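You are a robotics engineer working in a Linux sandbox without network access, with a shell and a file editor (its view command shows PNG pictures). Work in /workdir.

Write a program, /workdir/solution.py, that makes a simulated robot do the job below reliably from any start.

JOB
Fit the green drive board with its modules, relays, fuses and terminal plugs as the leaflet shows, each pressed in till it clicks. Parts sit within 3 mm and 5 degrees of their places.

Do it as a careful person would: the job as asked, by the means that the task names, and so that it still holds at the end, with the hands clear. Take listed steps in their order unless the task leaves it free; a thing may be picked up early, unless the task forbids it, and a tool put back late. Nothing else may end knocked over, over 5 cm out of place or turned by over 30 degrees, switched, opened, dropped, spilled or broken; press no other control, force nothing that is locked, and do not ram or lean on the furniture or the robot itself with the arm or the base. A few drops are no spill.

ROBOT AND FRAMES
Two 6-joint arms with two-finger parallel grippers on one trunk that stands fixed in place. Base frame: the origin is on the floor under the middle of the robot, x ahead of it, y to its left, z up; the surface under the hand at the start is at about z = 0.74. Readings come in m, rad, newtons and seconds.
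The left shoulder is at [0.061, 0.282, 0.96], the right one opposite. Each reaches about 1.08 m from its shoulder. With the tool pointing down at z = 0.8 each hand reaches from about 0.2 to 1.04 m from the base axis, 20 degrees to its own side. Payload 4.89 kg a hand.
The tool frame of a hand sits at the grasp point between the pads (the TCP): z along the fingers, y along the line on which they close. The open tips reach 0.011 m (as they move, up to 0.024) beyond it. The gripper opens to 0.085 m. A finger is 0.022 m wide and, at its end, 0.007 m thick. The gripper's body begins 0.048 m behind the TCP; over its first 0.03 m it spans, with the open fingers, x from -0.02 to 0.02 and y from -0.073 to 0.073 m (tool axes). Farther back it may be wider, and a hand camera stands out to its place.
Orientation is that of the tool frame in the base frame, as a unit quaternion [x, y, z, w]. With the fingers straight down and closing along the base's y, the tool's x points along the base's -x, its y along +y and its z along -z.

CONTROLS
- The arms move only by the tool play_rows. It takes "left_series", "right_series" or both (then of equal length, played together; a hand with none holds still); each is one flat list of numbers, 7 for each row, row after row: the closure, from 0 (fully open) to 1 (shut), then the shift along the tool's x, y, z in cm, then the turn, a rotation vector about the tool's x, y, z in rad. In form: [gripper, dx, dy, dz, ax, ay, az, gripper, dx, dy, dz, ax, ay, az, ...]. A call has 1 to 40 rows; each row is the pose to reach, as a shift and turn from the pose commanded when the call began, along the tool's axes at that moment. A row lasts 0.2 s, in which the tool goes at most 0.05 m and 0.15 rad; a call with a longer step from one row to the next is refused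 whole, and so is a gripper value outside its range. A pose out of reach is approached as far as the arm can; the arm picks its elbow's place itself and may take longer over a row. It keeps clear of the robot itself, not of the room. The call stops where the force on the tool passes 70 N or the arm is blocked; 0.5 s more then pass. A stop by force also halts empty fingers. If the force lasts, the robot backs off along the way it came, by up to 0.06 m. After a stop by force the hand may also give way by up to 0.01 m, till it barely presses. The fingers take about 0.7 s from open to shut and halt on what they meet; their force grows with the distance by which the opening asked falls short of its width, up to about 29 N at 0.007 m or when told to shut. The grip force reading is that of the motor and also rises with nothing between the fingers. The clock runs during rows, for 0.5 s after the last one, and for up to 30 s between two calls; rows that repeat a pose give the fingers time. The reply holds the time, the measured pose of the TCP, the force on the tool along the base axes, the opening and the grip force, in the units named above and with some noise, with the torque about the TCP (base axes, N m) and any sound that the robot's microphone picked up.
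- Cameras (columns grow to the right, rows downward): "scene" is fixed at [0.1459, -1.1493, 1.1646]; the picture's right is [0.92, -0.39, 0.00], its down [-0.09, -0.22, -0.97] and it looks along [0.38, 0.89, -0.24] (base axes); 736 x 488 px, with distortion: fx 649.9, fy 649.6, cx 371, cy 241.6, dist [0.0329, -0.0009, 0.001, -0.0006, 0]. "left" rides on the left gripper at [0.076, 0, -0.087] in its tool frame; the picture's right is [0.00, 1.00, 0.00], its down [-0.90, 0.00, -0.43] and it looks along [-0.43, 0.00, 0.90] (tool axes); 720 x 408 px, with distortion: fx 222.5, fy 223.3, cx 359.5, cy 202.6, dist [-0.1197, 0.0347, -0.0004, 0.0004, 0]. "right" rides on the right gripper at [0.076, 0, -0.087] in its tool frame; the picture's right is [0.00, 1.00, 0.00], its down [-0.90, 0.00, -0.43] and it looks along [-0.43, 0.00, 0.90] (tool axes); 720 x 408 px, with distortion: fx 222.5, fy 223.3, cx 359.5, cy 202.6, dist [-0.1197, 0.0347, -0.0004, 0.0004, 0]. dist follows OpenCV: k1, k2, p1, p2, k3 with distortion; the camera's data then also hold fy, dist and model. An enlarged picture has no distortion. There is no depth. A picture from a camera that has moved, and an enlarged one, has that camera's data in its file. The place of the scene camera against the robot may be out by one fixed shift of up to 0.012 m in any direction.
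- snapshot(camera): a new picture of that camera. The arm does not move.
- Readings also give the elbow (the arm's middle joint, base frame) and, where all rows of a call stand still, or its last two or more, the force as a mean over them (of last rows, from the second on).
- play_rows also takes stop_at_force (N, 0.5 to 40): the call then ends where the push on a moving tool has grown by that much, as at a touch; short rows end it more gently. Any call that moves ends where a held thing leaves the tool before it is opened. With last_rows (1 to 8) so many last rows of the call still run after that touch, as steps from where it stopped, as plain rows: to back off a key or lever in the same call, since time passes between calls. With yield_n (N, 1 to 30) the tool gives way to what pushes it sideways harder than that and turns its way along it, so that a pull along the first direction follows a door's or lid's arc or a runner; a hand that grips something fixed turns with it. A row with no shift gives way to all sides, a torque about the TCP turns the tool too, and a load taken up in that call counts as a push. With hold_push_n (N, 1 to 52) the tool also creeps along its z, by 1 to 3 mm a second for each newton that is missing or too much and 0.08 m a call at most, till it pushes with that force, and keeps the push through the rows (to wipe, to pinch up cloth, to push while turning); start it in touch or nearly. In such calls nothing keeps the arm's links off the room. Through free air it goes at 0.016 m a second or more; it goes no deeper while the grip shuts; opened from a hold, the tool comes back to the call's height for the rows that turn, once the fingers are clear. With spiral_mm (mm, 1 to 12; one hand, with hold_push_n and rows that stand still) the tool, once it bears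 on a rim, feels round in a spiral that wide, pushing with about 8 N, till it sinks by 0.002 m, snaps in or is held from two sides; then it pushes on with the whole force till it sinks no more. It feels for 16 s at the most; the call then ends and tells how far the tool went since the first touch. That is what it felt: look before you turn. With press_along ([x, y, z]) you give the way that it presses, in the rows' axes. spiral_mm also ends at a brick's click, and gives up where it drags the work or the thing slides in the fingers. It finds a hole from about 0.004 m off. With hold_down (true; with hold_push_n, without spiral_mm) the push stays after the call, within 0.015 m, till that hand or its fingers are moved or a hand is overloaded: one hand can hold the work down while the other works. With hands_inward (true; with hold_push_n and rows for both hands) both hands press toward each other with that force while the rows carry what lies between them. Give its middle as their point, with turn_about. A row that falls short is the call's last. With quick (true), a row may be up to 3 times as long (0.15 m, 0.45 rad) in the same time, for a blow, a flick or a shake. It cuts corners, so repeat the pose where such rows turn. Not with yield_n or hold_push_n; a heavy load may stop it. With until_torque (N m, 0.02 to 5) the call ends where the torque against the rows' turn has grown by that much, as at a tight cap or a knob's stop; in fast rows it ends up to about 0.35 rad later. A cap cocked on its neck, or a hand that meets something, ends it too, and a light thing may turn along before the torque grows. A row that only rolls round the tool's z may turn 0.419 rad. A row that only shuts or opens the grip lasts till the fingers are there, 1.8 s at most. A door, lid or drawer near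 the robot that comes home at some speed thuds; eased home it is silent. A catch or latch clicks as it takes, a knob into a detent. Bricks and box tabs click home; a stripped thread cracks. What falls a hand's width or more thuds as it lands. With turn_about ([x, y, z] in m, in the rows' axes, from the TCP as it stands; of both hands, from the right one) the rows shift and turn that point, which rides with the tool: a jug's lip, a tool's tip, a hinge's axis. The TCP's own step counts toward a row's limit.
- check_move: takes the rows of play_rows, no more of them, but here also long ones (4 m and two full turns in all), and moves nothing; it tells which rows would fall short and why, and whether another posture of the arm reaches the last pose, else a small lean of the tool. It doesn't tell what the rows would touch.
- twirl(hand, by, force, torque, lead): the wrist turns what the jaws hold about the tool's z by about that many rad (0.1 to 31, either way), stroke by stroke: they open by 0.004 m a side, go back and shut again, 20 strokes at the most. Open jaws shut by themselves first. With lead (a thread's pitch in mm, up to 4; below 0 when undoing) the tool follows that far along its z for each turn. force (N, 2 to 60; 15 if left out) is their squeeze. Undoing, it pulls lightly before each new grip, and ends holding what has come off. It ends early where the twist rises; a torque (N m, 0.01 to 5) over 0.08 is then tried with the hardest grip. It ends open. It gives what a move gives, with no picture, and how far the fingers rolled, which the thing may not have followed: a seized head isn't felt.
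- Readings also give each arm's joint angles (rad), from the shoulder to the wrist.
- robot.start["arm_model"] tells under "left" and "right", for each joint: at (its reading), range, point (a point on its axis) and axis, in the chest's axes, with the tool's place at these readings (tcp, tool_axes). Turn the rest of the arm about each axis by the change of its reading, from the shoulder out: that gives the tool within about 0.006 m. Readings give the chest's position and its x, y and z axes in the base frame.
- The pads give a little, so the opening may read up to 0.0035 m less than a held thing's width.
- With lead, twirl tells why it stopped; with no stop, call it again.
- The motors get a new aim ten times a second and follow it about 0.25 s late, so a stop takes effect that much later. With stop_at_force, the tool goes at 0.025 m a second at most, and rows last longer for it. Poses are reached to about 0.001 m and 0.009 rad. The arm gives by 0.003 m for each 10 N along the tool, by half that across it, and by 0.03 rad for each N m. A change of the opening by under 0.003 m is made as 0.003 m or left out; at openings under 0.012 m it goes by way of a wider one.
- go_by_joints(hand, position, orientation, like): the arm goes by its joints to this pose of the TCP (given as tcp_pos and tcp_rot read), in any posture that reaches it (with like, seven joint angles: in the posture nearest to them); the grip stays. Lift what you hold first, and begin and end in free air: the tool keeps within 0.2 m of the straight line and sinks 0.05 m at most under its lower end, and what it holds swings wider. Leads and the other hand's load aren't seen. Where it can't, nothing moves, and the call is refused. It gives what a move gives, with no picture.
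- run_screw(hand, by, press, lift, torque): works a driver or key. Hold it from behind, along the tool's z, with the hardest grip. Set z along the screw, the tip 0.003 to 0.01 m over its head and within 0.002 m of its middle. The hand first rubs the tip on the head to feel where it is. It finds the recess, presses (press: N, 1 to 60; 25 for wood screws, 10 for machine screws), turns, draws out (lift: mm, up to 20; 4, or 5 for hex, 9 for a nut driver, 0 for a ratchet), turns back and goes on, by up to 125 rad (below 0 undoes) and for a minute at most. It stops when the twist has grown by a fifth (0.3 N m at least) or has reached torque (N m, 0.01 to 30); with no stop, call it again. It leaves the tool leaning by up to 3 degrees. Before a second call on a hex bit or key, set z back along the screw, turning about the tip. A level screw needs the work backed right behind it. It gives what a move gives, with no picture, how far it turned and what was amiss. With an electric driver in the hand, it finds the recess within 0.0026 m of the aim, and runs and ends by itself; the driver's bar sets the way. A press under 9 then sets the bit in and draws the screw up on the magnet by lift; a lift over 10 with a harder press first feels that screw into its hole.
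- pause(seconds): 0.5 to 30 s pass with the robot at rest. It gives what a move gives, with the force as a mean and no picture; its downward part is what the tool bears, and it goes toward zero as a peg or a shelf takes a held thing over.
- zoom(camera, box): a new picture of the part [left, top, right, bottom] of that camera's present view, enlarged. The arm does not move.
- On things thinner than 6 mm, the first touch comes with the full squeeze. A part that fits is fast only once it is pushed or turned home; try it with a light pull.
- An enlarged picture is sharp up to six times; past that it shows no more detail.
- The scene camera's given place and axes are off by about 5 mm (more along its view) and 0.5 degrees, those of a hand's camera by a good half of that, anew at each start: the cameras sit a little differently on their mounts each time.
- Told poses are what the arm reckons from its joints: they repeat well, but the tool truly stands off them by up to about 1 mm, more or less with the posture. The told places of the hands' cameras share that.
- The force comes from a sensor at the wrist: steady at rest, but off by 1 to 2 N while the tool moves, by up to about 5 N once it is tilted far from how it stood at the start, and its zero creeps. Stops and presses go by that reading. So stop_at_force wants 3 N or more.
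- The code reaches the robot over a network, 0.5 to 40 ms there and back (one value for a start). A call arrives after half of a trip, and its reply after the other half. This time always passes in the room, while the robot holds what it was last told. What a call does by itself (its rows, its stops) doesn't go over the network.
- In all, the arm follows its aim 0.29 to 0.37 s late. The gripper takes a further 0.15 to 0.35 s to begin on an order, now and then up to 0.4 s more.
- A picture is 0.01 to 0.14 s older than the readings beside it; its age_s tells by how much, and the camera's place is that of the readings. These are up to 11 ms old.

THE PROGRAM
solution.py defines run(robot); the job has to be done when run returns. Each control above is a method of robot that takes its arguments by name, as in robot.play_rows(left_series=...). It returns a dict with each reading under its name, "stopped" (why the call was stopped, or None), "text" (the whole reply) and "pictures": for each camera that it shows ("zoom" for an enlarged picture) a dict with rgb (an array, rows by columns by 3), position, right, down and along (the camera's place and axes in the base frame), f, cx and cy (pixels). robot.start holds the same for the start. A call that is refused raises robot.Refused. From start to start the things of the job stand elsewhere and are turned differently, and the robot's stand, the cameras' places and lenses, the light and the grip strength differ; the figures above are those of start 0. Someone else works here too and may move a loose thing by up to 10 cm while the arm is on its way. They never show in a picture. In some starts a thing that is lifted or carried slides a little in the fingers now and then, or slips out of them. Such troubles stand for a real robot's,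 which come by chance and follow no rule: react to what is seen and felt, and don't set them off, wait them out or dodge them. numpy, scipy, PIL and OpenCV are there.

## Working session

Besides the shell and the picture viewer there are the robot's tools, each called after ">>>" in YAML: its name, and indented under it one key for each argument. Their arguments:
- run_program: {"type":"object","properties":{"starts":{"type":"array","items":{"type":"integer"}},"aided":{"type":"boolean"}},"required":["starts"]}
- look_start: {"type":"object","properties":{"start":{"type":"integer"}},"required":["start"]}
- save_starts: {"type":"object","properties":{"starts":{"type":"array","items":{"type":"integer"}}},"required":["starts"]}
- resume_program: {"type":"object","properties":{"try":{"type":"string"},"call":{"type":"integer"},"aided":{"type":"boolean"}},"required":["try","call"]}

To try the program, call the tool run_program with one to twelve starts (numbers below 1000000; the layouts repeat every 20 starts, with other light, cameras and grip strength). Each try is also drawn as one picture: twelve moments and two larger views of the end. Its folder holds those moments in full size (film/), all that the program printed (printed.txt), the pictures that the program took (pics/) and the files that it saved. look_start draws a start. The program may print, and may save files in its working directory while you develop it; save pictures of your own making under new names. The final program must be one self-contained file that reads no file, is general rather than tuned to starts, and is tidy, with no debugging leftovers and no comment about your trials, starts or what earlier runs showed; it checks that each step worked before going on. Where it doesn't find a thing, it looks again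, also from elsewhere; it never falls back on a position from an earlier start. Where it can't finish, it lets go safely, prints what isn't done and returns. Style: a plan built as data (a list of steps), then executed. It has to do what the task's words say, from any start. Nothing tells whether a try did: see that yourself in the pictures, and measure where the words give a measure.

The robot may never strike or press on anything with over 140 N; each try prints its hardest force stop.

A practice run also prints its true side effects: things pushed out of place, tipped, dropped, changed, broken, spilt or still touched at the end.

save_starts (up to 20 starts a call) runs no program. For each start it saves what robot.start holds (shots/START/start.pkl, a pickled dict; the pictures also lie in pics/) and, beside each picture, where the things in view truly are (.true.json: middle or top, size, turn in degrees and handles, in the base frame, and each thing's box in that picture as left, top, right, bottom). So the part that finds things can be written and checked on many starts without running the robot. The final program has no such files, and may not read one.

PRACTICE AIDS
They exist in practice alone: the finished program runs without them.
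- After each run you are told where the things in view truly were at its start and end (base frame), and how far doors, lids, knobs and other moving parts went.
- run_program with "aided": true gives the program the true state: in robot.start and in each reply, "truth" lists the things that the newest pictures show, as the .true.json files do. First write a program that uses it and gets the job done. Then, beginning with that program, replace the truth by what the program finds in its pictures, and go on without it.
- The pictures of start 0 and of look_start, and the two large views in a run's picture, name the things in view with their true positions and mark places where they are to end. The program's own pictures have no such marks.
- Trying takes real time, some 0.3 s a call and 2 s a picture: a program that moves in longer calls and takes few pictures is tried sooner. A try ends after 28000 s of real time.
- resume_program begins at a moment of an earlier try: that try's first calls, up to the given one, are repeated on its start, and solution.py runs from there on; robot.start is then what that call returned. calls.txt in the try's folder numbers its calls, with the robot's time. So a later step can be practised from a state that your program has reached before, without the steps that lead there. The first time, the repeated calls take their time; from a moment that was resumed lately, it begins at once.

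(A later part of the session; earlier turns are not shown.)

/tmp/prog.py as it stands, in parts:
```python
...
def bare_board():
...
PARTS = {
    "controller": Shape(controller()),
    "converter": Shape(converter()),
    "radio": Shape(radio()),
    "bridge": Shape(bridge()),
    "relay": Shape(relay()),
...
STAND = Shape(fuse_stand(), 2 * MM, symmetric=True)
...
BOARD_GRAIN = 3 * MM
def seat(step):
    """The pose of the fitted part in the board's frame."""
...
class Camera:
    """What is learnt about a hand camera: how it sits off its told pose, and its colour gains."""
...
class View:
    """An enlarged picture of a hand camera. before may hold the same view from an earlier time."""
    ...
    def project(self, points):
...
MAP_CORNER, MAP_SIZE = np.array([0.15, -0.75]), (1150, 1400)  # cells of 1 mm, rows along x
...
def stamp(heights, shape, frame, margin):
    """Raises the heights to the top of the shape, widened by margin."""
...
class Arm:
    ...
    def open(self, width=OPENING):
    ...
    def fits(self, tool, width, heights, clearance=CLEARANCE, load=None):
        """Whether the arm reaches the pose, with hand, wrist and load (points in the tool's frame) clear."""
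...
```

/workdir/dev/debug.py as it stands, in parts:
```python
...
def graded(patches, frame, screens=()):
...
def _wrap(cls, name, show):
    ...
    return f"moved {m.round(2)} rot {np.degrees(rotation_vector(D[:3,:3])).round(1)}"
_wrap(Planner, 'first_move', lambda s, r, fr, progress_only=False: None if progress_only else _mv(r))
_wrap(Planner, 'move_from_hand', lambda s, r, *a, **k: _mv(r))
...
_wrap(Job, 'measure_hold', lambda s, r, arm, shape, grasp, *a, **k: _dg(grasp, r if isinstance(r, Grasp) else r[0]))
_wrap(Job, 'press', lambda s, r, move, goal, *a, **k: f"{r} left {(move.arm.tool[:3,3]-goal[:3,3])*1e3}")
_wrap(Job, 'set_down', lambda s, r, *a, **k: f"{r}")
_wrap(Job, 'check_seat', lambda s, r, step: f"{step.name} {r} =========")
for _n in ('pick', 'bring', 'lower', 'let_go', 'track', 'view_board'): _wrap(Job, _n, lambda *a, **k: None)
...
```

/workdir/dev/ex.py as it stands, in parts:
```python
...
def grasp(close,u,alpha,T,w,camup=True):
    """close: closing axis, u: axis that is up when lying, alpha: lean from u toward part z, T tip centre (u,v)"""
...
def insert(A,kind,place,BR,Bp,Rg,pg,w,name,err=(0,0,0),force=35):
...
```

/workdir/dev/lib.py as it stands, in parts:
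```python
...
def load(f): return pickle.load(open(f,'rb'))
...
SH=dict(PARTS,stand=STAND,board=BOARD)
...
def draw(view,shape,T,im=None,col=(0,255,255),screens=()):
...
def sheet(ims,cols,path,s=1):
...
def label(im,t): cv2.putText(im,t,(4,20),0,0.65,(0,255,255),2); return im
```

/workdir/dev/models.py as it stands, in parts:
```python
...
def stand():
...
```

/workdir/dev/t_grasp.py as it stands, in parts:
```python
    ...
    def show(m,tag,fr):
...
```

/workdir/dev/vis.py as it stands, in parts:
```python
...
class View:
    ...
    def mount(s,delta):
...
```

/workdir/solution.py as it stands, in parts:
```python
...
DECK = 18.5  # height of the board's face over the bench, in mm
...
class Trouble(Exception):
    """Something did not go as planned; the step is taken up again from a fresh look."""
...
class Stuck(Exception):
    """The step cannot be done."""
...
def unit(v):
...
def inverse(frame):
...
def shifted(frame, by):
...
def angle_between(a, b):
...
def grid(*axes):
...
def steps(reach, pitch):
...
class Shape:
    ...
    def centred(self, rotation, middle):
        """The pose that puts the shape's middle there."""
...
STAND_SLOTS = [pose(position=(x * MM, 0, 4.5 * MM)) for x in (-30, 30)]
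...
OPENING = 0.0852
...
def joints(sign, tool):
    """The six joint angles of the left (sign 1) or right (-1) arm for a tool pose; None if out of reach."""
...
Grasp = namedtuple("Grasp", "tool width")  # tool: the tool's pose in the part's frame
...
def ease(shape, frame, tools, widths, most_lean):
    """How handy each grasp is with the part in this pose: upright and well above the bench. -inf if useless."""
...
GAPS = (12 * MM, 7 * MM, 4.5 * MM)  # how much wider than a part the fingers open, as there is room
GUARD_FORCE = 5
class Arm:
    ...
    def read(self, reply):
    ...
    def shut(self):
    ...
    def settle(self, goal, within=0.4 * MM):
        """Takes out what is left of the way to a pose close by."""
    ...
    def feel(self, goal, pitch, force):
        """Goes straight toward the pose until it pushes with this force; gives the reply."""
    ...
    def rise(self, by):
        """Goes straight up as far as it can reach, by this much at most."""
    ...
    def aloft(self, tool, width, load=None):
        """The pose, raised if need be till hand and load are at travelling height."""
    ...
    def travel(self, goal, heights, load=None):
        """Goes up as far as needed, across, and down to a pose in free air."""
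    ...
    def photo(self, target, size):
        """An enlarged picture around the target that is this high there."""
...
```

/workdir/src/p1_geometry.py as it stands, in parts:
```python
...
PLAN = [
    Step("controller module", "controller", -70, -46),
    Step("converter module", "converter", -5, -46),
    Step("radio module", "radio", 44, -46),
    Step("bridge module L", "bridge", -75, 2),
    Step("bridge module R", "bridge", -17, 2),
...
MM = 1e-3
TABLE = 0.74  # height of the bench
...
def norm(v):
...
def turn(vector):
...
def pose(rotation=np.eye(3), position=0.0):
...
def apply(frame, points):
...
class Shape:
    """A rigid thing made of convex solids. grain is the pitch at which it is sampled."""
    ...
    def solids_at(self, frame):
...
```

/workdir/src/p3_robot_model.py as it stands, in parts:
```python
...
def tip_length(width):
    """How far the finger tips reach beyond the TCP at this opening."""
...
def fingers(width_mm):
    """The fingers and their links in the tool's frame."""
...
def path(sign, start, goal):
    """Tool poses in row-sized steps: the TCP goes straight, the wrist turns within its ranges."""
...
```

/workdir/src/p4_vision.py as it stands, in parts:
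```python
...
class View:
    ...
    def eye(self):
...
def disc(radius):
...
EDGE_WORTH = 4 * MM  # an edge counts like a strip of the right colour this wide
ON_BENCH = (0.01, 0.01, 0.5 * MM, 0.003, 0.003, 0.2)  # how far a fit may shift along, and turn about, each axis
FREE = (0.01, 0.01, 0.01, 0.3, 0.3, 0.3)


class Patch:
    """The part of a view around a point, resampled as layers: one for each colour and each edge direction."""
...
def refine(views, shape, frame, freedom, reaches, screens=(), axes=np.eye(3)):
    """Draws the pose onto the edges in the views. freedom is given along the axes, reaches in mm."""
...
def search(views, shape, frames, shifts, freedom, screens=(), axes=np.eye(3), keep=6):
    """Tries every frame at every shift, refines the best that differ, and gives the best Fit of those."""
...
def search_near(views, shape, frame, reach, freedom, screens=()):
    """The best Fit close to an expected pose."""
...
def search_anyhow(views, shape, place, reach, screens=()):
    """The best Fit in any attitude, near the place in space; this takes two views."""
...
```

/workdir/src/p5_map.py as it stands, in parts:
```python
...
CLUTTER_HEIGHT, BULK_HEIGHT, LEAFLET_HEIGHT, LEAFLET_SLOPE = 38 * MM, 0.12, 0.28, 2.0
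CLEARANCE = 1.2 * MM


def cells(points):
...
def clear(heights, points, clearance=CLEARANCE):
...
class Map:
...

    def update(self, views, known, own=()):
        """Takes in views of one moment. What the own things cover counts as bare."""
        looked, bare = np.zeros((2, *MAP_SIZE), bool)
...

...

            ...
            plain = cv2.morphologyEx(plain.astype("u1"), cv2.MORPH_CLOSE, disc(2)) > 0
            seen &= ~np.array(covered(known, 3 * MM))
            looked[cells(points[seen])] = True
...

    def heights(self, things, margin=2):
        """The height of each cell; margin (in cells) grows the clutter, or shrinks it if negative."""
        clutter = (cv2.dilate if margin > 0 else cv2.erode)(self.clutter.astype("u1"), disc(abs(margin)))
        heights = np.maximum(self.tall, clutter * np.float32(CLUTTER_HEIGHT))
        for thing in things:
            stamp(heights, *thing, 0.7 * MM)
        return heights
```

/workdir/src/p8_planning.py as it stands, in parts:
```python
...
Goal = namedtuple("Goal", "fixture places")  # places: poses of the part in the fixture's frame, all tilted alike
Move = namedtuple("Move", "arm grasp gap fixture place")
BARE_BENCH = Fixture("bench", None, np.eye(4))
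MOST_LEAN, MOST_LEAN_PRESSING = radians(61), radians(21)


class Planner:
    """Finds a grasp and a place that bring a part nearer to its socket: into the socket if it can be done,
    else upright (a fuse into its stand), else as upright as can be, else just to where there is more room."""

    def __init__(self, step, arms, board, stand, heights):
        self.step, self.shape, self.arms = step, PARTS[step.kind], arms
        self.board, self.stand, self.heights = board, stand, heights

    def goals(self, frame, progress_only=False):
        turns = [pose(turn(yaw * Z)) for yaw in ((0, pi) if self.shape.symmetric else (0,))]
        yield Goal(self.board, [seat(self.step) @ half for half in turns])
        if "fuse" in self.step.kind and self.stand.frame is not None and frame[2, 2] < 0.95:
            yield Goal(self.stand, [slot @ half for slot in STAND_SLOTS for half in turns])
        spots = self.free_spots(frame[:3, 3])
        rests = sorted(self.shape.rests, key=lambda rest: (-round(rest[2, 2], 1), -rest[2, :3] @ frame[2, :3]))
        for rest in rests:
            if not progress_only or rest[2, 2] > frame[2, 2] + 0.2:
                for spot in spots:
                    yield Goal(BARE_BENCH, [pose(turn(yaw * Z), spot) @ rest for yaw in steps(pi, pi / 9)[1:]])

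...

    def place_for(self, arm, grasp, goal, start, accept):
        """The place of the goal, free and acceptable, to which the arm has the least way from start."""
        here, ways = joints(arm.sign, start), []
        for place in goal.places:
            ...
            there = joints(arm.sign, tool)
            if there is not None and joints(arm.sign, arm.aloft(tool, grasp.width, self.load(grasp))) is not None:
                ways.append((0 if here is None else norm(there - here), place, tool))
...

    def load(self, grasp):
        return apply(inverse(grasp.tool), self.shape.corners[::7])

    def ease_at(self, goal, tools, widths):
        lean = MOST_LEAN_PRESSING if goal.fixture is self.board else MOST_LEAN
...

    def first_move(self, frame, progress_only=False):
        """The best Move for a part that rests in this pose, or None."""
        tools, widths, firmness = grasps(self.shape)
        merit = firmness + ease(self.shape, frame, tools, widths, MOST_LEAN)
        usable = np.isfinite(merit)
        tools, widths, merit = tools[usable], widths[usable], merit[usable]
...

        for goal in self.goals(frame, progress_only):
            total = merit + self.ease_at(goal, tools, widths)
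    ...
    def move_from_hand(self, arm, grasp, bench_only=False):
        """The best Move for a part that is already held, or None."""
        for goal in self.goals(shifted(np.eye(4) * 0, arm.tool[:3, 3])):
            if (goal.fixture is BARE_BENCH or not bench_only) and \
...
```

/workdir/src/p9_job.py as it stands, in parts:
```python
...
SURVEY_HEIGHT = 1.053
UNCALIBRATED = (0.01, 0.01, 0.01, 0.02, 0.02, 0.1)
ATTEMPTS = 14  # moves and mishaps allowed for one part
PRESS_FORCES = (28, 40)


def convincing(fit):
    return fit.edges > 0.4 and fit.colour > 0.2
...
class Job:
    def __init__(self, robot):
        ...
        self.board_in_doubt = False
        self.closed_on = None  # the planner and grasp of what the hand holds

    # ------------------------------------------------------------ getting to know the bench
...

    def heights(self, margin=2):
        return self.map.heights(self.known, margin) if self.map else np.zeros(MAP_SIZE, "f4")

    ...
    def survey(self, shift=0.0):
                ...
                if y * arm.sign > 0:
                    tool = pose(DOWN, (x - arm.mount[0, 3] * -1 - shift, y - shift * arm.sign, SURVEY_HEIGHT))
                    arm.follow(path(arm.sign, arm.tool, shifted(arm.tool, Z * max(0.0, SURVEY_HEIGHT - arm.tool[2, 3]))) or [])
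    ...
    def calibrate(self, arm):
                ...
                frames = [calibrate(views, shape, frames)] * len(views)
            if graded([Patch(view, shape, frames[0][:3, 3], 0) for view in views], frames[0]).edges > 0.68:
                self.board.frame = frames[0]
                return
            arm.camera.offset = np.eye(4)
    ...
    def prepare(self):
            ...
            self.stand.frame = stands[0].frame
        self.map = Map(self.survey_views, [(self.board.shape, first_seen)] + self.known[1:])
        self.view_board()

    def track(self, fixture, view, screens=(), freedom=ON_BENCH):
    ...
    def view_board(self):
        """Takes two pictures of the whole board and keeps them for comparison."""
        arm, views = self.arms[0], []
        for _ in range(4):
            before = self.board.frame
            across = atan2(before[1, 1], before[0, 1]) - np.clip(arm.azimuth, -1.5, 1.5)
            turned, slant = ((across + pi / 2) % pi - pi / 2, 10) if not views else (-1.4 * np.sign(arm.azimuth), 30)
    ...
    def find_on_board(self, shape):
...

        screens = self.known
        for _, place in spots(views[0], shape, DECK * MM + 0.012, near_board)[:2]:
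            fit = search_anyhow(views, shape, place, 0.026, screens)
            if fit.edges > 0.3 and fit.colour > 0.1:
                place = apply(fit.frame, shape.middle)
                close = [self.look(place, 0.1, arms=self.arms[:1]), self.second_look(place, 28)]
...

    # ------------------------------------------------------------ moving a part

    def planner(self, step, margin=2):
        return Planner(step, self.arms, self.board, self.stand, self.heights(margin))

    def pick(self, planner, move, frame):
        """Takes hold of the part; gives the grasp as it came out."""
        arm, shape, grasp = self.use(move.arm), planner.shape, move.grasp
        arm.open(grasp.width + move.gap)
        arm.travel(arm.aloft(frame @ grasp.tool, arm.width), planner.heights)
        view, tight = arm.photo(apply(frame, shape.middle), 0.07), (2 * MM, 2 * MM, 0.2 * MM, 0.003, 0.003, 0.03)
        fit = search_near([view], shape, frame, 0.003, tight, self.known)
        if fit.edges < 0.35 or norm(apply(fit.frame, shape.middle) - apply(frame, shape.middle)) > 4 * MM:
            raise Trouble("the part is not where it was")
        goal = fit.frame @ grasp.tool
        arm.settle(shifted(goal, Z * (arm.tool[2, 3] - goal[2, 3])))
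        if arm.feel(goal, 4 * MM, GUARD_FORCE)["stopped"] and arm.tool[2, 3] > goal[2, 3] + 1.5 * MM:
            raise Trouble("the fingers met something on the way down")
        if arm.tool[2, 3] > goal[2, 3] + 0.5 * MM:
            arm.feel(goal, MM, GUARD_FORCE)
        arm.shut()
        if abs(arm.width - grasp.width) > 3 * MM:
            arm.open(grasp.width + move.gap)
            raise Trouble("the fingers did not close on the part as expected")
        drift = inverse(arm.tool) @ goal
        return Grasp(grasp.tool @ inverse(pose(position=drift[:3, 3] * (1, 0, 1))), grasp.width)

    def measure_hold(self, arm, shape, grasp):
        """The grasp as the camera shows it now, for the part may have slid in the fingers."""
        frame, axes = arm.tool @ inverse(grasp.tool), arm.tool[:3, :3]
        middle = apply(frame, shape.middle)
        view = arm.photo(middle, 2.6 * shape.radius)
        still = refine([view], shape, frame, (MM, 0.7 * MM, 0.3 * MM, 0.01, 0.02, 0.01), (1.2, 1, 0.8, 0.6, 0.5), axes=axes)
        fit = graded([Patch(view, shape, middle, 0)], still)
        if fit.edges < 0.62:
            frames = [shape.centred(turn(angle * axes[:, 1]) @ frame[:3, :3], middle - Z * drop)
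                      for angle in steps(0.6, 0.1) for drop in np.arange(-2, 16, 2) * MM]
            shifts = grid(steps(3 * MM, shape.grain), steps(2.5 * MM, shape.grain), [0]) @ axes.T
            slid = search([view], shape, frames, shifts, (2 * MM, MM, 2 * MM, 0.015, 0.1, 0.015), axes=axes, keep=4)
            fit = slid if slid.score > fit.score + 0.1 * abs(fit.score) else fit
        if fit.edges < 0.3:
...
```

```bash
cd /workdir; cat >> dev/lib.py <<'E'
def run_view(run,n):
    d=load(f'{run}/v{n:03d}.pkl'); v=View.__new__(View); c=Camera(); c.offset,c.gains=d['offset'],d['gains']
    v.rgb=cv2.imdecode(d['jpg'],1); v.focal,v.centre,v.told,v.camera,v.before,v.tool=d['focal'],d['centre'],d['told'],c,None,d['tool']
    v.fingers=fingers(round(d['width']/MM)); v.size=np.array(v.rgb.shape[1::-1]); v.n=n; v.d=d
    return v
def run_fits(run):
    out=[]; f=open(f'{run}/fits.pkl','rb')
    while True:
        try: out.append(pickle.load(f))
        except EOFError: return out
E
cat > dev/show.py <<'E'
# show.py run cols scale n... : views with their fits drawn (n followed by 'r' = raw; 'c' = crop x3 round the last fit)
from lib import *
run=sys.argv[1]; run=glob.glob(f'/workdir/runs/{run}*')[0] if not os.path.isdir(run) else run
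F=run_fits(run); ims=[]
for a in sys.argv[4:]:
    n=int(a.rstrip('rc')); v=run_view(run,n); im=v.rgb[:,:,::-1].copy(); last={}
    for ns,k,T,who in F:
        if n in ns: last[k]=T
    if 'c' in a:
        k=[k for k in last if k!='board'][-1]; u=v.project(apply(last[k],SH[k].middle)); s=max(1.0,200/(SH[k].radius*v.focal/norm(last[k][:3,3]-v.eye))/1.2)
        M=np.array([[s,0,300-s*u[0]],[0,s,205-s*u[1]]]); v.rgb=cv2.warpAffine(v.rgb,M,(600,411),flags=cv2.INTER_CUBIC); v.focal*=s; v.centre=v.centre*s+M[:,2]; v.size=np.array([600,411]); im=v.rgb[:,:,::-1].copy(); last={k:last[k]}
    if 'r' not in a:
        for k,T in last.items(): draw(v,SH[k],T,im,(255,255,0) if k=='board' else (0,255,255))
    ims.append(label(im,f"{n} {v.d['who']}"))
sheet(ims,int(sys.argv[2]),'/workdir/pics/show.png',float(sys.argv[3]))
E
python3 dev/show.py 012 2 1 59rc 59c 60rc 60c 58r 57
```

```text
(no output)
```

View /workdir/pics/show.png

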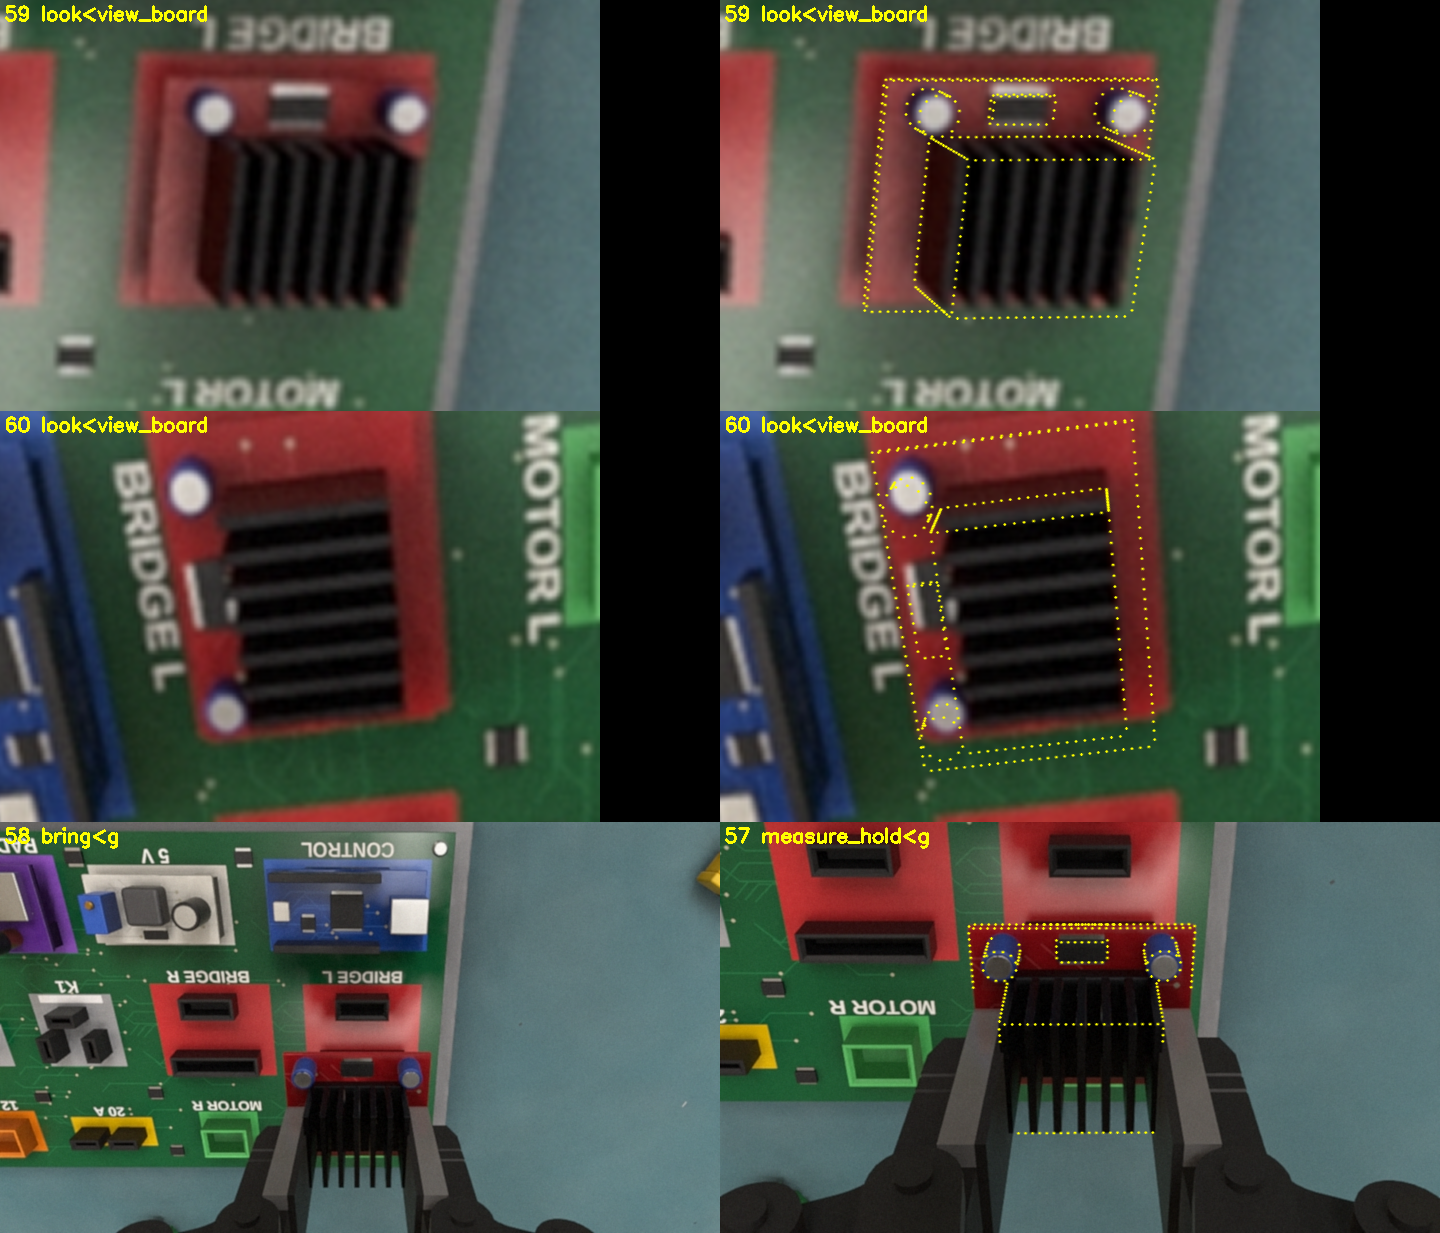

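```bash
cd /workdir; cat dev/t_grasp.py | head -60; cat dev/build.py
```

```text
from lib import *
B=pose(position=(0.6,0,TABLE))
for k,sh in PARTS.items():
    t=time.time(); tools,w,f=grasps(sh); print(k,len(w),round(time.time()-t,2))
    up=pose(position=(0.6,0,TABLE)); st=[s for s in PLAN if s.kind==k][0]
    def show(m,tag,fr):
        for i in np.argsort(-m)[:5:2]:
            tip=apply(tools[i],Z*tip_length(w[i]))*1e3
            print('   ',tag,round(m[i],1),'firm',round(f[i],1),'w',round(w[i]*1e3,1),'tip',tip.round(1),'lean',[round(np.degrees(acos(np.clip(-(F@tools[i])[2,2],-1,1)))) for F in fr],'camup',(fr[0]@tools[i])[2,0]>0, np.isfinite(m).sum())
    goal=up if 'fuse' not in k else shifted(up,Z*0.0045)
    show(f+ease(sh,goal,tools,w,1.07)+ease(sh,B@seat(st),tools,w,0.3),'top',[goal])
    if k in REST:
        r=max(sh.rests,key=lambda r:r[2,:3]@REST[k][2]); r=up@r
        show(f+ease(sh,r,tools,w,1.07)+ease(sh,goal,tools,w,1.07),'tip',[r,goal])
import glob,sys
src=''.join(open(f).read() for f in sorted(glob.glob('/workdir/src/p[0-9]*.py')))
for extra in sys.argv[1:]: src+=open('/workdir/dev/'+extra+'.py').read()
open('/workdir/solution.py','w').write(src); compile(src,'solution.py','exec'); print(len(src.split('\n')),'lines')
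```

```bash
cd /workdir; cat > dev/t_sock.py <<'E'
from lib import *
st=load(glob.glob('/workdir/shots/3/start.pkl')[0])
class R: start=st
arms=[Arm(R,'right'),Arm(R,'left')]
for yaw in (0.2,):
  B=pose(turn(yaw*Z),(0.58,-0.1,TABLE)); solids=bare_board()
  for step in PLAN:
    board=Fixture('board',Shape(solids,BOARD_GRAIN),B); sh=PARTS[step.kind]; out=[]
    for m in (2.0,1.5,1.1,0.7,0.2):
        H=np.zeros(MAP_SIZE,'f4'); stamp(H,*board.thing,m*MM)
        pl=Planner(step,arms,board,Fixture('stand',STAND),H); t=time.time()
        mv=pl.first_move(pose(turn(0.3*Z),(0.55,0.15,TABLE+(0.0045 if 'fuse' in step.kind else 0))),True)
        if mv is None or mv.fixture is not board: out.append('   none   '); continue
        tools,w,f=grasps(sh); i=np.argmin(abs(tools-mv.grasp.tool).sum((1,2)))
        g=pl.gap(mv.arm,B@mv.place@mv.grasp.tool,mv.grasp.width,H)
        out.append(f"f{f[i]:.1f} w{w[i]*1e3:.0f} g{g*1e3:.0f} tip{np.round(apply(mv.grasp.tool,Z*tip_length(w[i]))*1e3).astype(int)} l{np.degrees(acos(min(1,-mv.grasp.tool[2,2]))):.0f} {time.time()-t:.1f}s")
    print(step.name[:12].ljust(12),' | '.join(out)); solids=solids+sh.solids_at(seat(step))
E
python3 dev/t_sock.py
```

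```text
controller m f10.9 w25 g12 tip[ 0  0 10] l0 0.5s | f10.9 w25 g12 tip[ 0  0 10] l0 0.0s | f10.9 w25 g12 tip[ 0  0 10] l0 0.0s | f10.9 w25 g12 tip[ 0  0 10] l0 0.0s | f10.9 w25 g12 tip[ 0  0 10] l0 0.0s
converter mo f7.6 w22 g12 tip[3 0 4] l0 0.4s | f7.9 w22 g12 tip[1 0 4] l0 0.0s | f7.9 w22 g12 tip[1 0 4] l0 0.0s | f7.9 w22 g12 tip[1 0 4] l0 0.0s | f8.2 w42 g12 tip[0 0 4] l0 0.0s
radio module f5.0 w24 g5 tip[ 0 -5  5] l5 1.0s | f6.6 w24 g7 tip[0 0 4] l0 0.0s | f6.6 w24 g7 tip[0 0 4] l0 0.0s | f6.6 w24 g7 tip[0 0 4] l0 0.0s | f6.6 w24 g7 tip[0 0 4] l0 0.0s
bridge modul f14.5 w26 g12 tip[ 0  3 10] l0 0.5s | f14.5 w26 g12 tip[ 0  3 10] l0 0.0s | f14.5 w26 g12 tip[ 0  3 10] l0 0.0s | f14.5 w26 g12 tip[ 0  3 10] l0 0.0s | f14.5 w26 g12 tip[ 0  3 10] l0 0.0s
bridge modul f14.5 w26 g12 tip[ 0  3 10] l0 0.0s | f14.5 w26 g12 tip[ 0  3 10] l0 0.0s | f14.5 w26 g12 tip[ 0  3 10] l0 0.0s | f14.5 w26 g12 tip[ 0  3 10] l0 0.0s | f14.5 w26 g12 tip[ 0  3 10] l0 0.0s
relay K1     f15.5 w26 g12 tip[ 0  0 12] l0 0.5s | f15.5 w26 g12 tip[ 0  0 12] l0 0.0s | f15.5 w26 g12 tip[ 0  0 12] l0 0.0s | f15.5 w26 g12 tip[ 0  0 12] l0 0.0s | f15.5 w26 g12 tip[ 0  0 12] l0 0.0s
relay K2     f15.5 w26 g12 tip[ 0  0 12] l0 0.0s | f15.5 w26 g12 tip[ 0  0 12] l0 0.0s | f15.5 w26 g12 tip[ 0  0 12] l0 0.0s | f15.5 w26 g12 tip[ 0  0 12] l0 0.0s | f15.5 w26 g12 tip[ 0  0 12] l0 0.0s
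pink fuse (4 f14.3 w9 g12 tip[ 0  0 12] l0 0.4s | f14.3 w9 g12 tip[ 0  0 12] l0 0.0s | f14.3 w9 g12 tip[ 0  0 12] l0 0.0s | f14.3 w9 g12 tip[ 0  0 12] l0 0.0s | f14.3 w9 g12 tip[ 0  0 12] l0 0.0s
yellow fuse  f14.3 w9 g12 tip[ 0  0 12] l0 0.4s | f14.3 w9 g12 tip[ 0  0 12] l0 0.0s | f14.3 w9 g12 tip[ 0  0 12] l0 0.0s | f14.3 w9 g12 tip[ 0  0 12] l0 0.0s | f14.3 w9 g12 tip[ 0  0 12] l0 0.0s
orange plug  f14.7 w15 g12 tip[ 0  0 11] l0 0.7s | f14.7 w15 g12 tip[ 0  0 11] l0 0.3s | f14.7 w15 g12 tip[ 0  0 11] l0 0.3s | f14.7 w15 g12 tip[ 0  0 11] l0 0.3s | f14.7 w15 g12 tip[ 0  0 11] l0 0.4s
green plug ( f14.3 w15 g12 tip[ 0  0 11] l0 1.2s | f14.3 w15 g12 tip[ 0  0 11] l0 1.0s | f14.3 w15 g12 tip[ 0  0 11] l0 1.1s | f14.3 w15 g12 tip[ 0  0 11] l0 1.2s | f14.3 w15 g12 tip[ 0  0 11] l0 1.2s
green plug ( f14.3 w15 g12 tip[ 0  0 11] l0 0.8s | f14.3 w15 g12 tip[ 0  0 11] l0 0.9s | f14.3 w15 g12 tip[ 0  0 11] l0 1.1s | f14.3 w15 g12 tip[ 0  0 11] l0 1.2s | f14.3 w15 g12 tip[ 0  0 11] l0 1.2s
```

```bash
cd /workdir; cp -r src /tmp/src_v1; python3 - <<'E'
import re
def sub(path, old, new, count=1):
    s=open(path).read(); assert old in s, (path, old); open(path,'w').write(s.replace(old,new,count))
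# ---- map
p='src/p5_map.py'
sub(p,'''CLEARANCE = 1.2 * MM
''','''CLEARANCE = 1.2 * MM
MARGINS = ((2, 1.5 * MM), (0, 0.7 * MM), (-3, 0.0))  # kept from clutter (in cells) and from known things, widest first
''')
sub(p,'''    def update(self, views, known, own=()):
        """Takes in views of one moment. What the own things cover counts as bare."""''','''    def update(self, views, known, own=(), held=()):
        """Takes in views of one moment. What the own things cover counts as bare, what the held cover as unseen."""''')
sub(p,"seen &= ~np.array(covered(known, 3 * MM))","seen &= ~np.array(covered([*known, *held], 3 * MM))")
sub(p,'''    def heights(self, things, margin=2):
        """The height of each cell; margin (in cells) grows the clutter, or shrinks it if negative."""
        clutter = (cv2.dilate if margin > 0 else cv2.erode)(self.clutter.astype("u1"), disc(abs(margin)))
        heights = np.maximum(self.tall, clutter * np.float32(CLUTTER_HEIGHT))
        for thing in things:
            stamp(heights, *thing, 0.7 * MM)
        return heights
''','''    def heights(self, things, margins):
        """The height over the bench of each cell."""
        growth, margin = margins
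        clutter = (cv2.dilate if growth > 0 else cv2.erode)(self.clutter.astype("u1"), disc(abs(growth)))
        heights = np.maximum(self.tall, clutter * np.float32(CLUTTER_HEIGHT))
        for thing in things:
            stamp(heights, *thing, margin)
        return heights
''')
# ---- planning
p='src/p8_planning.py'
sub(p,'''    def goals(self, frame, progress_only=False):
        turns = [pose(turn(yaw * Z)) for yaw in ((0, pi) if self.shape.symmetric else (0,))]
        yield Goal(self.board, [seat(self.step) @ half for half in turns])
        if "fuse" in self.step.kind and self.stand.frame is not None and frame[2, 2] < 0.95:
            yield Goal(self.stand, [slot @ half for slot in STAND_SLOTS for half in turns])
        spots = self.free_spots(frame[:3, 3])
        rests = sorted(self.shape.rests, key=lambda rest: (-round(rest[2, 2], 1), -rest[2, :3] @ frame[2, :3]))
        for rest in rests:
            if not progress_only or rest[2, 2] > frame[2, 2] + 0.2:
''','''    def goals(self, near, up, progress_only=False):
        """The goals for a part near this point, the best first. up: the vertical in the part's frame."""
        turns = [pose(turn(yaw * Z)) for yaw in ((0, pi) if self.shape.symmetric else (0,))]
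        yield Goal(self.board, [seat(self.step) @ half for half in turns])
        if "fuse" in self.step.kind and self.stand.frame is not None and up[2] < 0.95:
            yield Goal(self.stand, [slot @ half for slot in STAND_SLOTS for half in turns])
        spots = self.free_spots(near)
        for rest in sorted(self.shape.rests, key=lambda rest: (-round(rest[2, 2], 1), -rest[2, :3] @ up)):
            if not progress_only or rest[2, 2] > up[2] + 0.2:
''')
sub(p,'''    def first_move(self, frame, progress_only=False):
        """The best Move for a part that rests in this pose, or None."""
        tools, widths, firmness = grasps(self.shape)
        merit = firmness + ease(self.shape, frame, tools, widths, MOST_LEAN)
''','''    def first_move(self, frame, progress_only=False, failed=()):
        """The best Move for a part that rests in this pose, or None. Grasps like the failed ones come last."""
        tools, widths, firmness = grasps(self.shape)
        merit = firmness + ease(self.shape, frame, tools, widths, MOST_LEAN)
        for grasp in failed:
            merit -= 4 * np.maximum(1 - norm((tools - grasp.tool).reshape(-1, 16)) / 0.5, 0)
''')
sub(p,"for goal in self.goals(frame, progress_only):","for goal in self.goals(frame[:3, 3], frame[2, :3], progress_only):")
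sub(p,"for goal in self.goals(shifted(np.eye(4) * 0, arm.tool[:3, 3])):","for goal in self.goals(arm.tool[:3, 3], np.zeros(3)):")
# ---- job
p='src/p9_job.py'
s=open(p).read()
s=s.replace('''PRESS_FORCES = (28, 40)
''','''PRESS_FORCES = (28, 40)
ARM_GIVE = 0.6 * MM  # for each newton, at the most
FEELERS = (0.0, 0.0, 1.5 * MM, -1.5 * MM)  # how far to the side a part is offered to its place, try by try
''')
s=s.replace('''        self.closed_on = None  # the planner and grasp of what the hand holds
''','''        self.fitted = []  # the steps that are done
        self.grasp = None  # of the part that the hand has closed on
        self.failed_grasps = []
''')
s=s.replace('''    def heights(self, margin=2):
        return self.map.heights(self.known, margin) if self.map else np.zeros(MAP_SIZE, "f4")''','''    def heights(self, margins=MARGINS[0]):
        return self.map.heights(self.known, margins) if self.map else np.zeros(MAP_SIZE, "f4")''')
s=s.replace("(x - arm.mount[0, 3] * -1 - shift,","(x + arm.mount[0, 3] - shift,")
s=s.replace('''        screens = self.known
        for _, place in spots(views[0], shape, DECK * MM + 0.012, near_board)[:2]:
            fit = search_anyhow(views, shape, place, 0.026, screens)
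            if fit.edges > 0.3 and fit.colour > 0.1:
''','''        def is_fitted(frame):
            middle = apply(inverse(self.board.frame) @ frame, shape.middle)
            return any(norm(apply(seat(step), PARTS[step.kind].middle) - middle) < 0.01 for step in self.fitted)

        screens = self.known
        for _, place in spots(views[0], shape, DECK * MM + 0.012, near_board)[:3]:
            fit = search_anyhow(views, shape, place, 0.026, screens)
            if fit.edges > 0.22 and fit.colour > 0.1 and not is_fitted(fit.frame):
''')
i=s.index("    # ------------------------------------------------------------ moving a part")
s=s[:i]+'''    # ------------------------------------------------------------ moving a part

    def planner(self, step, margins=MARGINS[0]):
        return Planner(step, self.arms, self.board, self.stand, self.heights(margins))

    def glance(self, arm, shape, frame):
        """The pose of a part under the hand, if it is about where it is expected."""
        middle = apply(frame, shape.middle)
        fit = search_near([arm.photo(middle, 0.07)], shape, frame, 0.003, AS_KNOWN, self.known)
        return fit.frame if fit.edges > 0.35 and norm(apply(fit.frame, shape.middle) - middle) < 4 * MM else None

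    def pick(self, planner, move, frame):
        """Takes hold of the part; gives the grasp as it came out."""
        arm, grasp = self.use(move.arm), move.grasp
        arm.open(grasp.width + move.gap)
        arm.travel(arm.aloft(frame @ grasp.tool, arm.width), planner.heights)
        frame = self.glance(arm, planner.shape, frame)
        if frame is None:
            raise Trouble("the part is not where it was")
        self.failed_grasps.append(grasp)
        goal = frame @ grasp.tool
        arm.settle(shifted(goal, Z * (arm.tool[2, 3] - goal[2, 3])))
        if arm.feel(goal, 4 * MM, GUARD_FORCE)["stopped"] and arm.tool[2, 3] > goal[2, 3] + 1.5 * MM:
            raise Trouble("the fingers met something on the way down")
        if arm.tool[2, 3] > goal[2, 3] + 0.5 * MM:
            arm.feel(goal, MM, GUARD_FORCE)
        arm.shut()
        if abs(arm.width - grasp.width) > 3 * MM:
            arm.open(grasp.width + move.gap)
            raise Trouble("the fingers did not close on the part as expected")
        self.failed_grasps.pop()
        drift = inverse(arm.tool) @ goal
        return Grasp(grasp.tool @ inverse(pose(position=drift[:3, 3] * (1, 0, 1))), grasp.width)

    def measure_hold(self, arm, shape, grasp):
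        """The grasp as the camera shows it now, for the part may have slid in the fingers."""
        frame, axes = arm.tool @ inverse(grasp.tool), arm.tool[:3, :3]
        middle = apply(frame, shape.middle)
        view = arm.photo(middle, 2.6 * shape.radius)
        still = refine([view], shape, frame, STILL_IN_HAND, (1.2, 1, 0.8, 0.6, 0.5), axes=axes)
        fit = graded([Patch(view, shape, middle, 0)], still)
        if fit.edges < 0.62:
            frames = [shape.centred(turn(angle * axes[:, 1]) @ frame[:3, :3], middle - Z * drop)
                      for angle in steps(0.6, 0.1) for drop in np.arange(-2, 16, 2) * MM]
            shifts = grid(steps(3 * MM, shape.grain), steps(2.5 * MM, shape.grain), [0]) @ axes.T
            slid = search([view], shape, frames, shifts, SLID_IN_HAND, axes=axes, keep=4)
            fit = slid if slid.score > fit.score + 0.1 * abs(fit.score) else fit
        if fit.edges < 0.3:
            raise Trouble("the part does not sit in the fingers as it should")
        return Grasp(inverse(fit.frame) @ arm.tool, arm.width if abs(arm.width - grasp.width) > 2 * MM else grasp.width)

    def look_under(self, step, move):
        """Looks past the held part at its place, and brings fixture and map up to date."""
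        def held(view):
            return [(PARTS[step.kind], view.tool @ inverse(move.grasp.tool))]

        view = move.arm.photo(apply(move.fixture.frame, move.place[:3, 3]), 0.15)
        try:
            if move.fixture is not BARE_BENCH:
                self.track(move.fixture, view, held(view))
            self.map.update([view], self.known, held=held(view))
        except Moved:
            self.recover(move.fixture, load_of(PARTS[step.kind], move.grasp), held)

    def bring(self, step, move):
        """Carries the part over its place, and looks at hold and place; gives the Move as it then stands."""
        arm, shape = move.arm, PARTS[step.kind]
        for _ in range(5):
            load = load_of(shape, move.grasp)
            arm.travel(arm.aloft(move.tool, arm.width, load), self.heights(), load)
            self.grasp = self.measure_hold(arm, shape, move.grasp)
            move = move._replace(grasp=self.grasp)
            self.look_under(step, move)
            gaps = (self.planner(step, margins).gap_at(move) for margins in MARGINS)
            move = move._replace(gap=next(filter(None, gaps), 0))
            if not move.gap:
                move = self.planner(step).move_from_hand(arm, self.grasp)
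                if move is None:
                    break
            elif norm(move.tool[:2, 3] - arm.tool[:2, 3]) < 0.012 and angle_between(move.tool, arm.tool) < 0.12:
                return move
        raise Trouble("there is no room to set the part down as it is held")

    def lower(self, move, aside):
        """Brings the part straight down to just above its place; gives the tool's pose for the place."""
        arm, above = move.arm, (6 if move.fixture is BARE_BENCH else 13) * MM
        goal = shifted(move.tool, aside * unit(np.cross(move.tool[:3, 1], Z)))
        arm.settle(shifted(goal, Z * (arm.tool[2, 3] - goal[2, 3])), MM)
        if arm.feel(shifted(goal, Z * above), 5 * MM, GUARD_FORCE)["stopped"]:
            return None
        arm.settle(shifted(goal, Z * above), 0.2 * MM)
        return goal

    def release(self, move):
        move.arm.open(move.grasp.width + move.gap)
        self.grasp = None
        move.arm.rise(0.05)

    def set_down(self, step, move, goal):
        """Sets the part on the bench or into the stand; says whether it went down all the way."""
        move.arm.feel(shifted(goal, -6 * MM * Z), 1.5 * MM, 3)
        if move.arm.tool[2, 3] > goal[2, 3] + 4 * MM and move.fixture is self.stand:
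            return False
        self.hints[step.kind].insert(0, move.fixture.frame @ move.place)
        self.release(move)
        return True

    def press(self, move, goal):
        """Presses the part into its socket and lets go of it if it went home; says whether it did."""
        for force in PRESS_FORCES:
            clicked = "snap" in move.arm.feel(shifted(goal, -Z * (force * ARM_GIVE + 3 * MM)), 1.5 * MM, force)["text"]
            left = move.arm.tool[2, 3] - goal[2, 3]
            if clicked or left > 6 * MM:
                break
        if clicked or left < 1.5 * MM:
            self.release(move)
        return self.grasp is None

    def in_socket(self, step, frame):
        """The pose of the part straight over its seat, if that is about where it stands; else None."""
        for half in half_turns(PARTS[step.kind]):
            place = self.board.frame @ seat(step) @ half
            off = frame[:3, 3] - place[:3, 3]
            if norm(off[:2]) < 3 * MM and off[2] < 6 * MM and angle_between(frame, place) < radians(9):
                return shifted(place, Z * max(0.0, off[2]))
        return None

    def advance(self, step):
        """Finds the part and makes one move with it; says whether it is now fitted."""
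        frame = self.find(step.kind)
        started = self.in_socket(step, frame)
        frame = frame if started is None else started
        self.hints[step.kind].insert(0, frame)
        for margins in MARGINS:
            planner = self.planner(step, margins)
            move = planner.first_move(frame, failed=self.failed_grasps)
            if move:
                break
        else:
            raise Trouble("no hand can get at the part")
        self.grasp = self.pick(planner, move, frame)
        self.hints[step.kind].pop(0)
        move = move._replace(grasp=self.grasp)
        if started is not None and self.press(move, shifted(move.arm.tool, Z * (move.tool - move.arm.tool)[2, 3])):
            return True
        for aside in FEELERS:
            move.arm.rise(0.02)
            move = self.bring(step, move)
            goal = self.lower(move, aside)
            if goal is None:
                continue
            if move.fixture is not self.board:
                if self.set_down(step, move, goal):
                    return False
            elif self.press(move, goal):
                return self.check_seat(step, move)
        raise Trouble(f"the part does not go into its place in the {move.fixture.name}")

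    def check_seat(self, step, move):
        """Looks whether the part has stayed in its socket."""
        seen = self.glance(move.arm, PARTS[step.kind], self.board.frame @ move.place)
        self.board_in_doubt = seen is None or self.in_socket(step, seen) is None
        return not self.board_in_doubt

    def let_go(self, step):
        """Sets down what the hand holds, on a free spot if it can, and lifts the open hand clear."""
        arm, shape = self.arms[0], PARTS[step.kind]
        if self.grasp:
            with suppress(Trouble):
                arm.rise(0.02)
                move = arm.holding and self.planner(step).move_from_hand(arm, self.grasp, bench_only=True)
                if move:
                    load = load_of(shape, self.grasp)
                    arm.travel(arm.aloft(move.tool, arm.width, load), self.heights(), load)
            with suppress(Trouble):
                for _ in range(3):
                    if not arm.holding or arm.feel(shifted(arm.tool, -0.1 * Z), 3 * MM, 3)["stopped"]:
                        break
            below = arm.tool @ inverse(self.grasp.tool)
            self.hints[step.kind].insert(0, shifted(below, Z * (TABLE - apply(below, shape.corners)[:, 2].min())))
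            self.grasp, self.board_in_doubt = None, norm(below[:2, 3] - self.board.frame[:2, 3]) < 0.2
        if arm.closure:
            arm.open(min(arm.width + GAPS[1], OPENING))
        arm.rise(max(0.01, arm.aloft(arm.tool, arm.width)[2, 3] - arm.tool[2, 3]))

    def fit(self, step):
        """Moves the step's part until it is fitted, and takes it into the model of the board."""
        self.failed_grasps = []
        for _ in range(ATTEMPTS):
            try:
                self.arms[0].open()
                if self.advance(step):
                    self.fitted.append(step)
                    solids = self.board.shape.solids + PARTS[step.kind].solids_at(seat(step))
                    self.board.shape, self.board_in_doubt = Shape(solids, BOARD_GRAIN), False
                    return
            except Trouble as trouble:
                print(f"{step.name}: {trouble}")
                with suppress(Trouble):
                    self.let_go(step)
        raise Stuck("too many attempts failed")

    def finish(self):
        for arm in self.arms:
            with suppress(Trouble):
                arm.open()
                arm.travel(arm.park, self.heights())


def run(robot):
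    job = Job(robot)
    try:
        job.prepare()
        for step in PLAN:
            with suppress(Trouble):
                job.view_board()
            job.fit(step)
            print(f"fitted: {step.name}")
    except (Trouble, Stuck) as trouble:
        print(f"stopped, as {trouble}; not fitted: {', '.join(step.name for step in PLAN if step not in job.fitted)}")
    job.finish()
'''
s=s.replace('''        self.map = Map(self.survey_views, [(self.board.shape, first_seen)] + self.known[1:])
        self.view_board()
''','''        self.map = Map(self.survey_views, [(self.board.shape, first_seen)] + self.known[1:])
''')
s=s.replace('''UNCALIBRATED = (0.01, 0.01, 0.01, 0.02, 0.02, 0.1)
''','')
s=s.replace('''        arm, views = self.arms[0], []
        for _ in range(4):
            before''','''        arm, views = self.arms[0], []
        arm.open()
        for _ in range(4):
            before''')
s=s.replace('''for view in views]
                return views
        raise Trouble("the board does not stay''','''for view in views]
                return
        raise Trouble("the board does not stay''')
open(p,'w').write(s)
p='src/p4_vision.py'
sub(p,'''ON_BENCH = (0.01, 0.01, 0.5 * MM, 0.003, 0.003, 0.2)  # how far a fit may shift along, and turn about, each axis
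FREE = (0.01, 0.01, 0.01, 0.3, 0.3, 0.3)
''','''
# How far a fit may shift along, and turn about, each axis; for things in the hand, the tool's axes.
ON_BENCH = (0.01, 0.01, 0.5 * MM, 0.003, 0.003, 0.2)
AS_KNOWN = (2 * MM, 2 * MM, 0.2 * MM, 0.003, 0.003, 0.03)
UNCALIBRATED = (0.01, 0.01, 0.01, 0.02, 0.02, 0.1)
FREE = (0.01, 0.01, 0.01, 0.3, 0.3, 0.3)
STILL_IN_HAND = (MM, 0.7 * MM, 0.3 * MM, 0.01, 0.02, 0.01)
SLID_IN_HAND = (2 * MM, MM, 2 * MM, 0.015, 0.1, 0.015)
''')
p='src/p8_planning.py'
sub(p,'''Move = namedtuple("Move", "arm grasp gap fixture place")
BARE''','''BARE''')
sub(p,'''MOST_LEAN, MOST_LEAN_PRESSING = radians(61), radians(21)
''','''MOST_LEAN, MOST_LEAN_PRESSING = radians(61), radians(21)


class Move(namedtuple("Move", "arm grasp gap fixture place")):
    """To take a part with this grasp, the fingers open by gap more, and to bring it to a place of a fixture."""

    @property
    def tool(self):
        return self.fixture.frame @ self.place @ self.grasp.tool


def load_of(shape, grasp):
    """Points of a held part in the tool's frame."""
    return apply(inverse(grasp.tool), shape.corners[::7])


def half_turns(shape):
    """The turns that leave the shape as it is."""
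    return [pose(turn(yaw * Z)) for yaw in ((0, pi) if shape.symmetric else (0,))]
''')
sub(p,"        turns = [pose(turn(yaw * Z)) for yaw in ((0, pi) if self.shape.symmetric else (0,))]\n","        turns = half_turns(self.shape)\n")
sub(p,'''    def load(self, grasp):
        return apply(inverse(grasp.tool), self.shape.corners[::7])

''','')
sub(p,'''        here, ways = joints(arm.sign, start), []''','''        here, load, ways = joints(arm.sign, start), load_of(self.shape, grasp), []''')
sub(p,"grasp.width, self.load(grasp))","grasp.width, load)")
sub(p,'''    def place_for(self, arm''','''    def gap_at(self, move):
        """The gap with which the hand can let go at the end of the move, or 0."""
        spread = apply(move.fixture.frame @ move.place, self.shape.corners)
        taken = move.fixture is BARE_BENCH and self.heights[cells(spread)].max() > 0
        return 0 if taken else self.gap(move.arm, move.tool, move.grasp.width, self.heights)

    def place_for(self, arm''')
p='dev/debug.py'
sub(p,"lambda s, r, fr, progress_only=False: None","lambda s, r, fr, progress_only=False, **k: None")
sub(p,'''lambda s, r, move, goal, *a, **k: f"{r} left {(move.arm.tool[:3,3]-goal[:3,3])*1e3}")''','''lambda s, r, move, goal, *a, **k: f"{r} goal {goal[:3,3]*1e3}")''')
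sub(p,"lambda s, r, step: f","lambda s, r, step, *a: f")
sub(p,'''_wrap(Job, 'set_down', lambda s, r, *a, **k: f"{r}")''','''_wrap(Job, 'set_down', lambda s, r, step, move, goal: f"{r} {move.fixture.name} goal {goal[:3,3]*1e3}")''')
E
python3 dev/build.py debug; python3 -m pyflakes solution.py 2>/dev/null | head
```

```text
1794 lines
```

```bash
cd /workdir; python3 - <<'E'
p='src/p9_job.py'; s=open(p).read()
s=s.replace('''        if started is not None and self.press(move, shifted(move.arm.tool, Z * (move.tool - move.arm.tool)[2, 3])):
            return True
''','''        if started is not None and move.fixture is self.board:
            if self.press(move, shifted(move.arm.tool, Z * (move.tool[2, 3] - move.arm.tool[2, 3]))):
                return True
''')
open(p,'w').write(s)
E
python3 dev/build.py debug
```

```text
1795 lines
```

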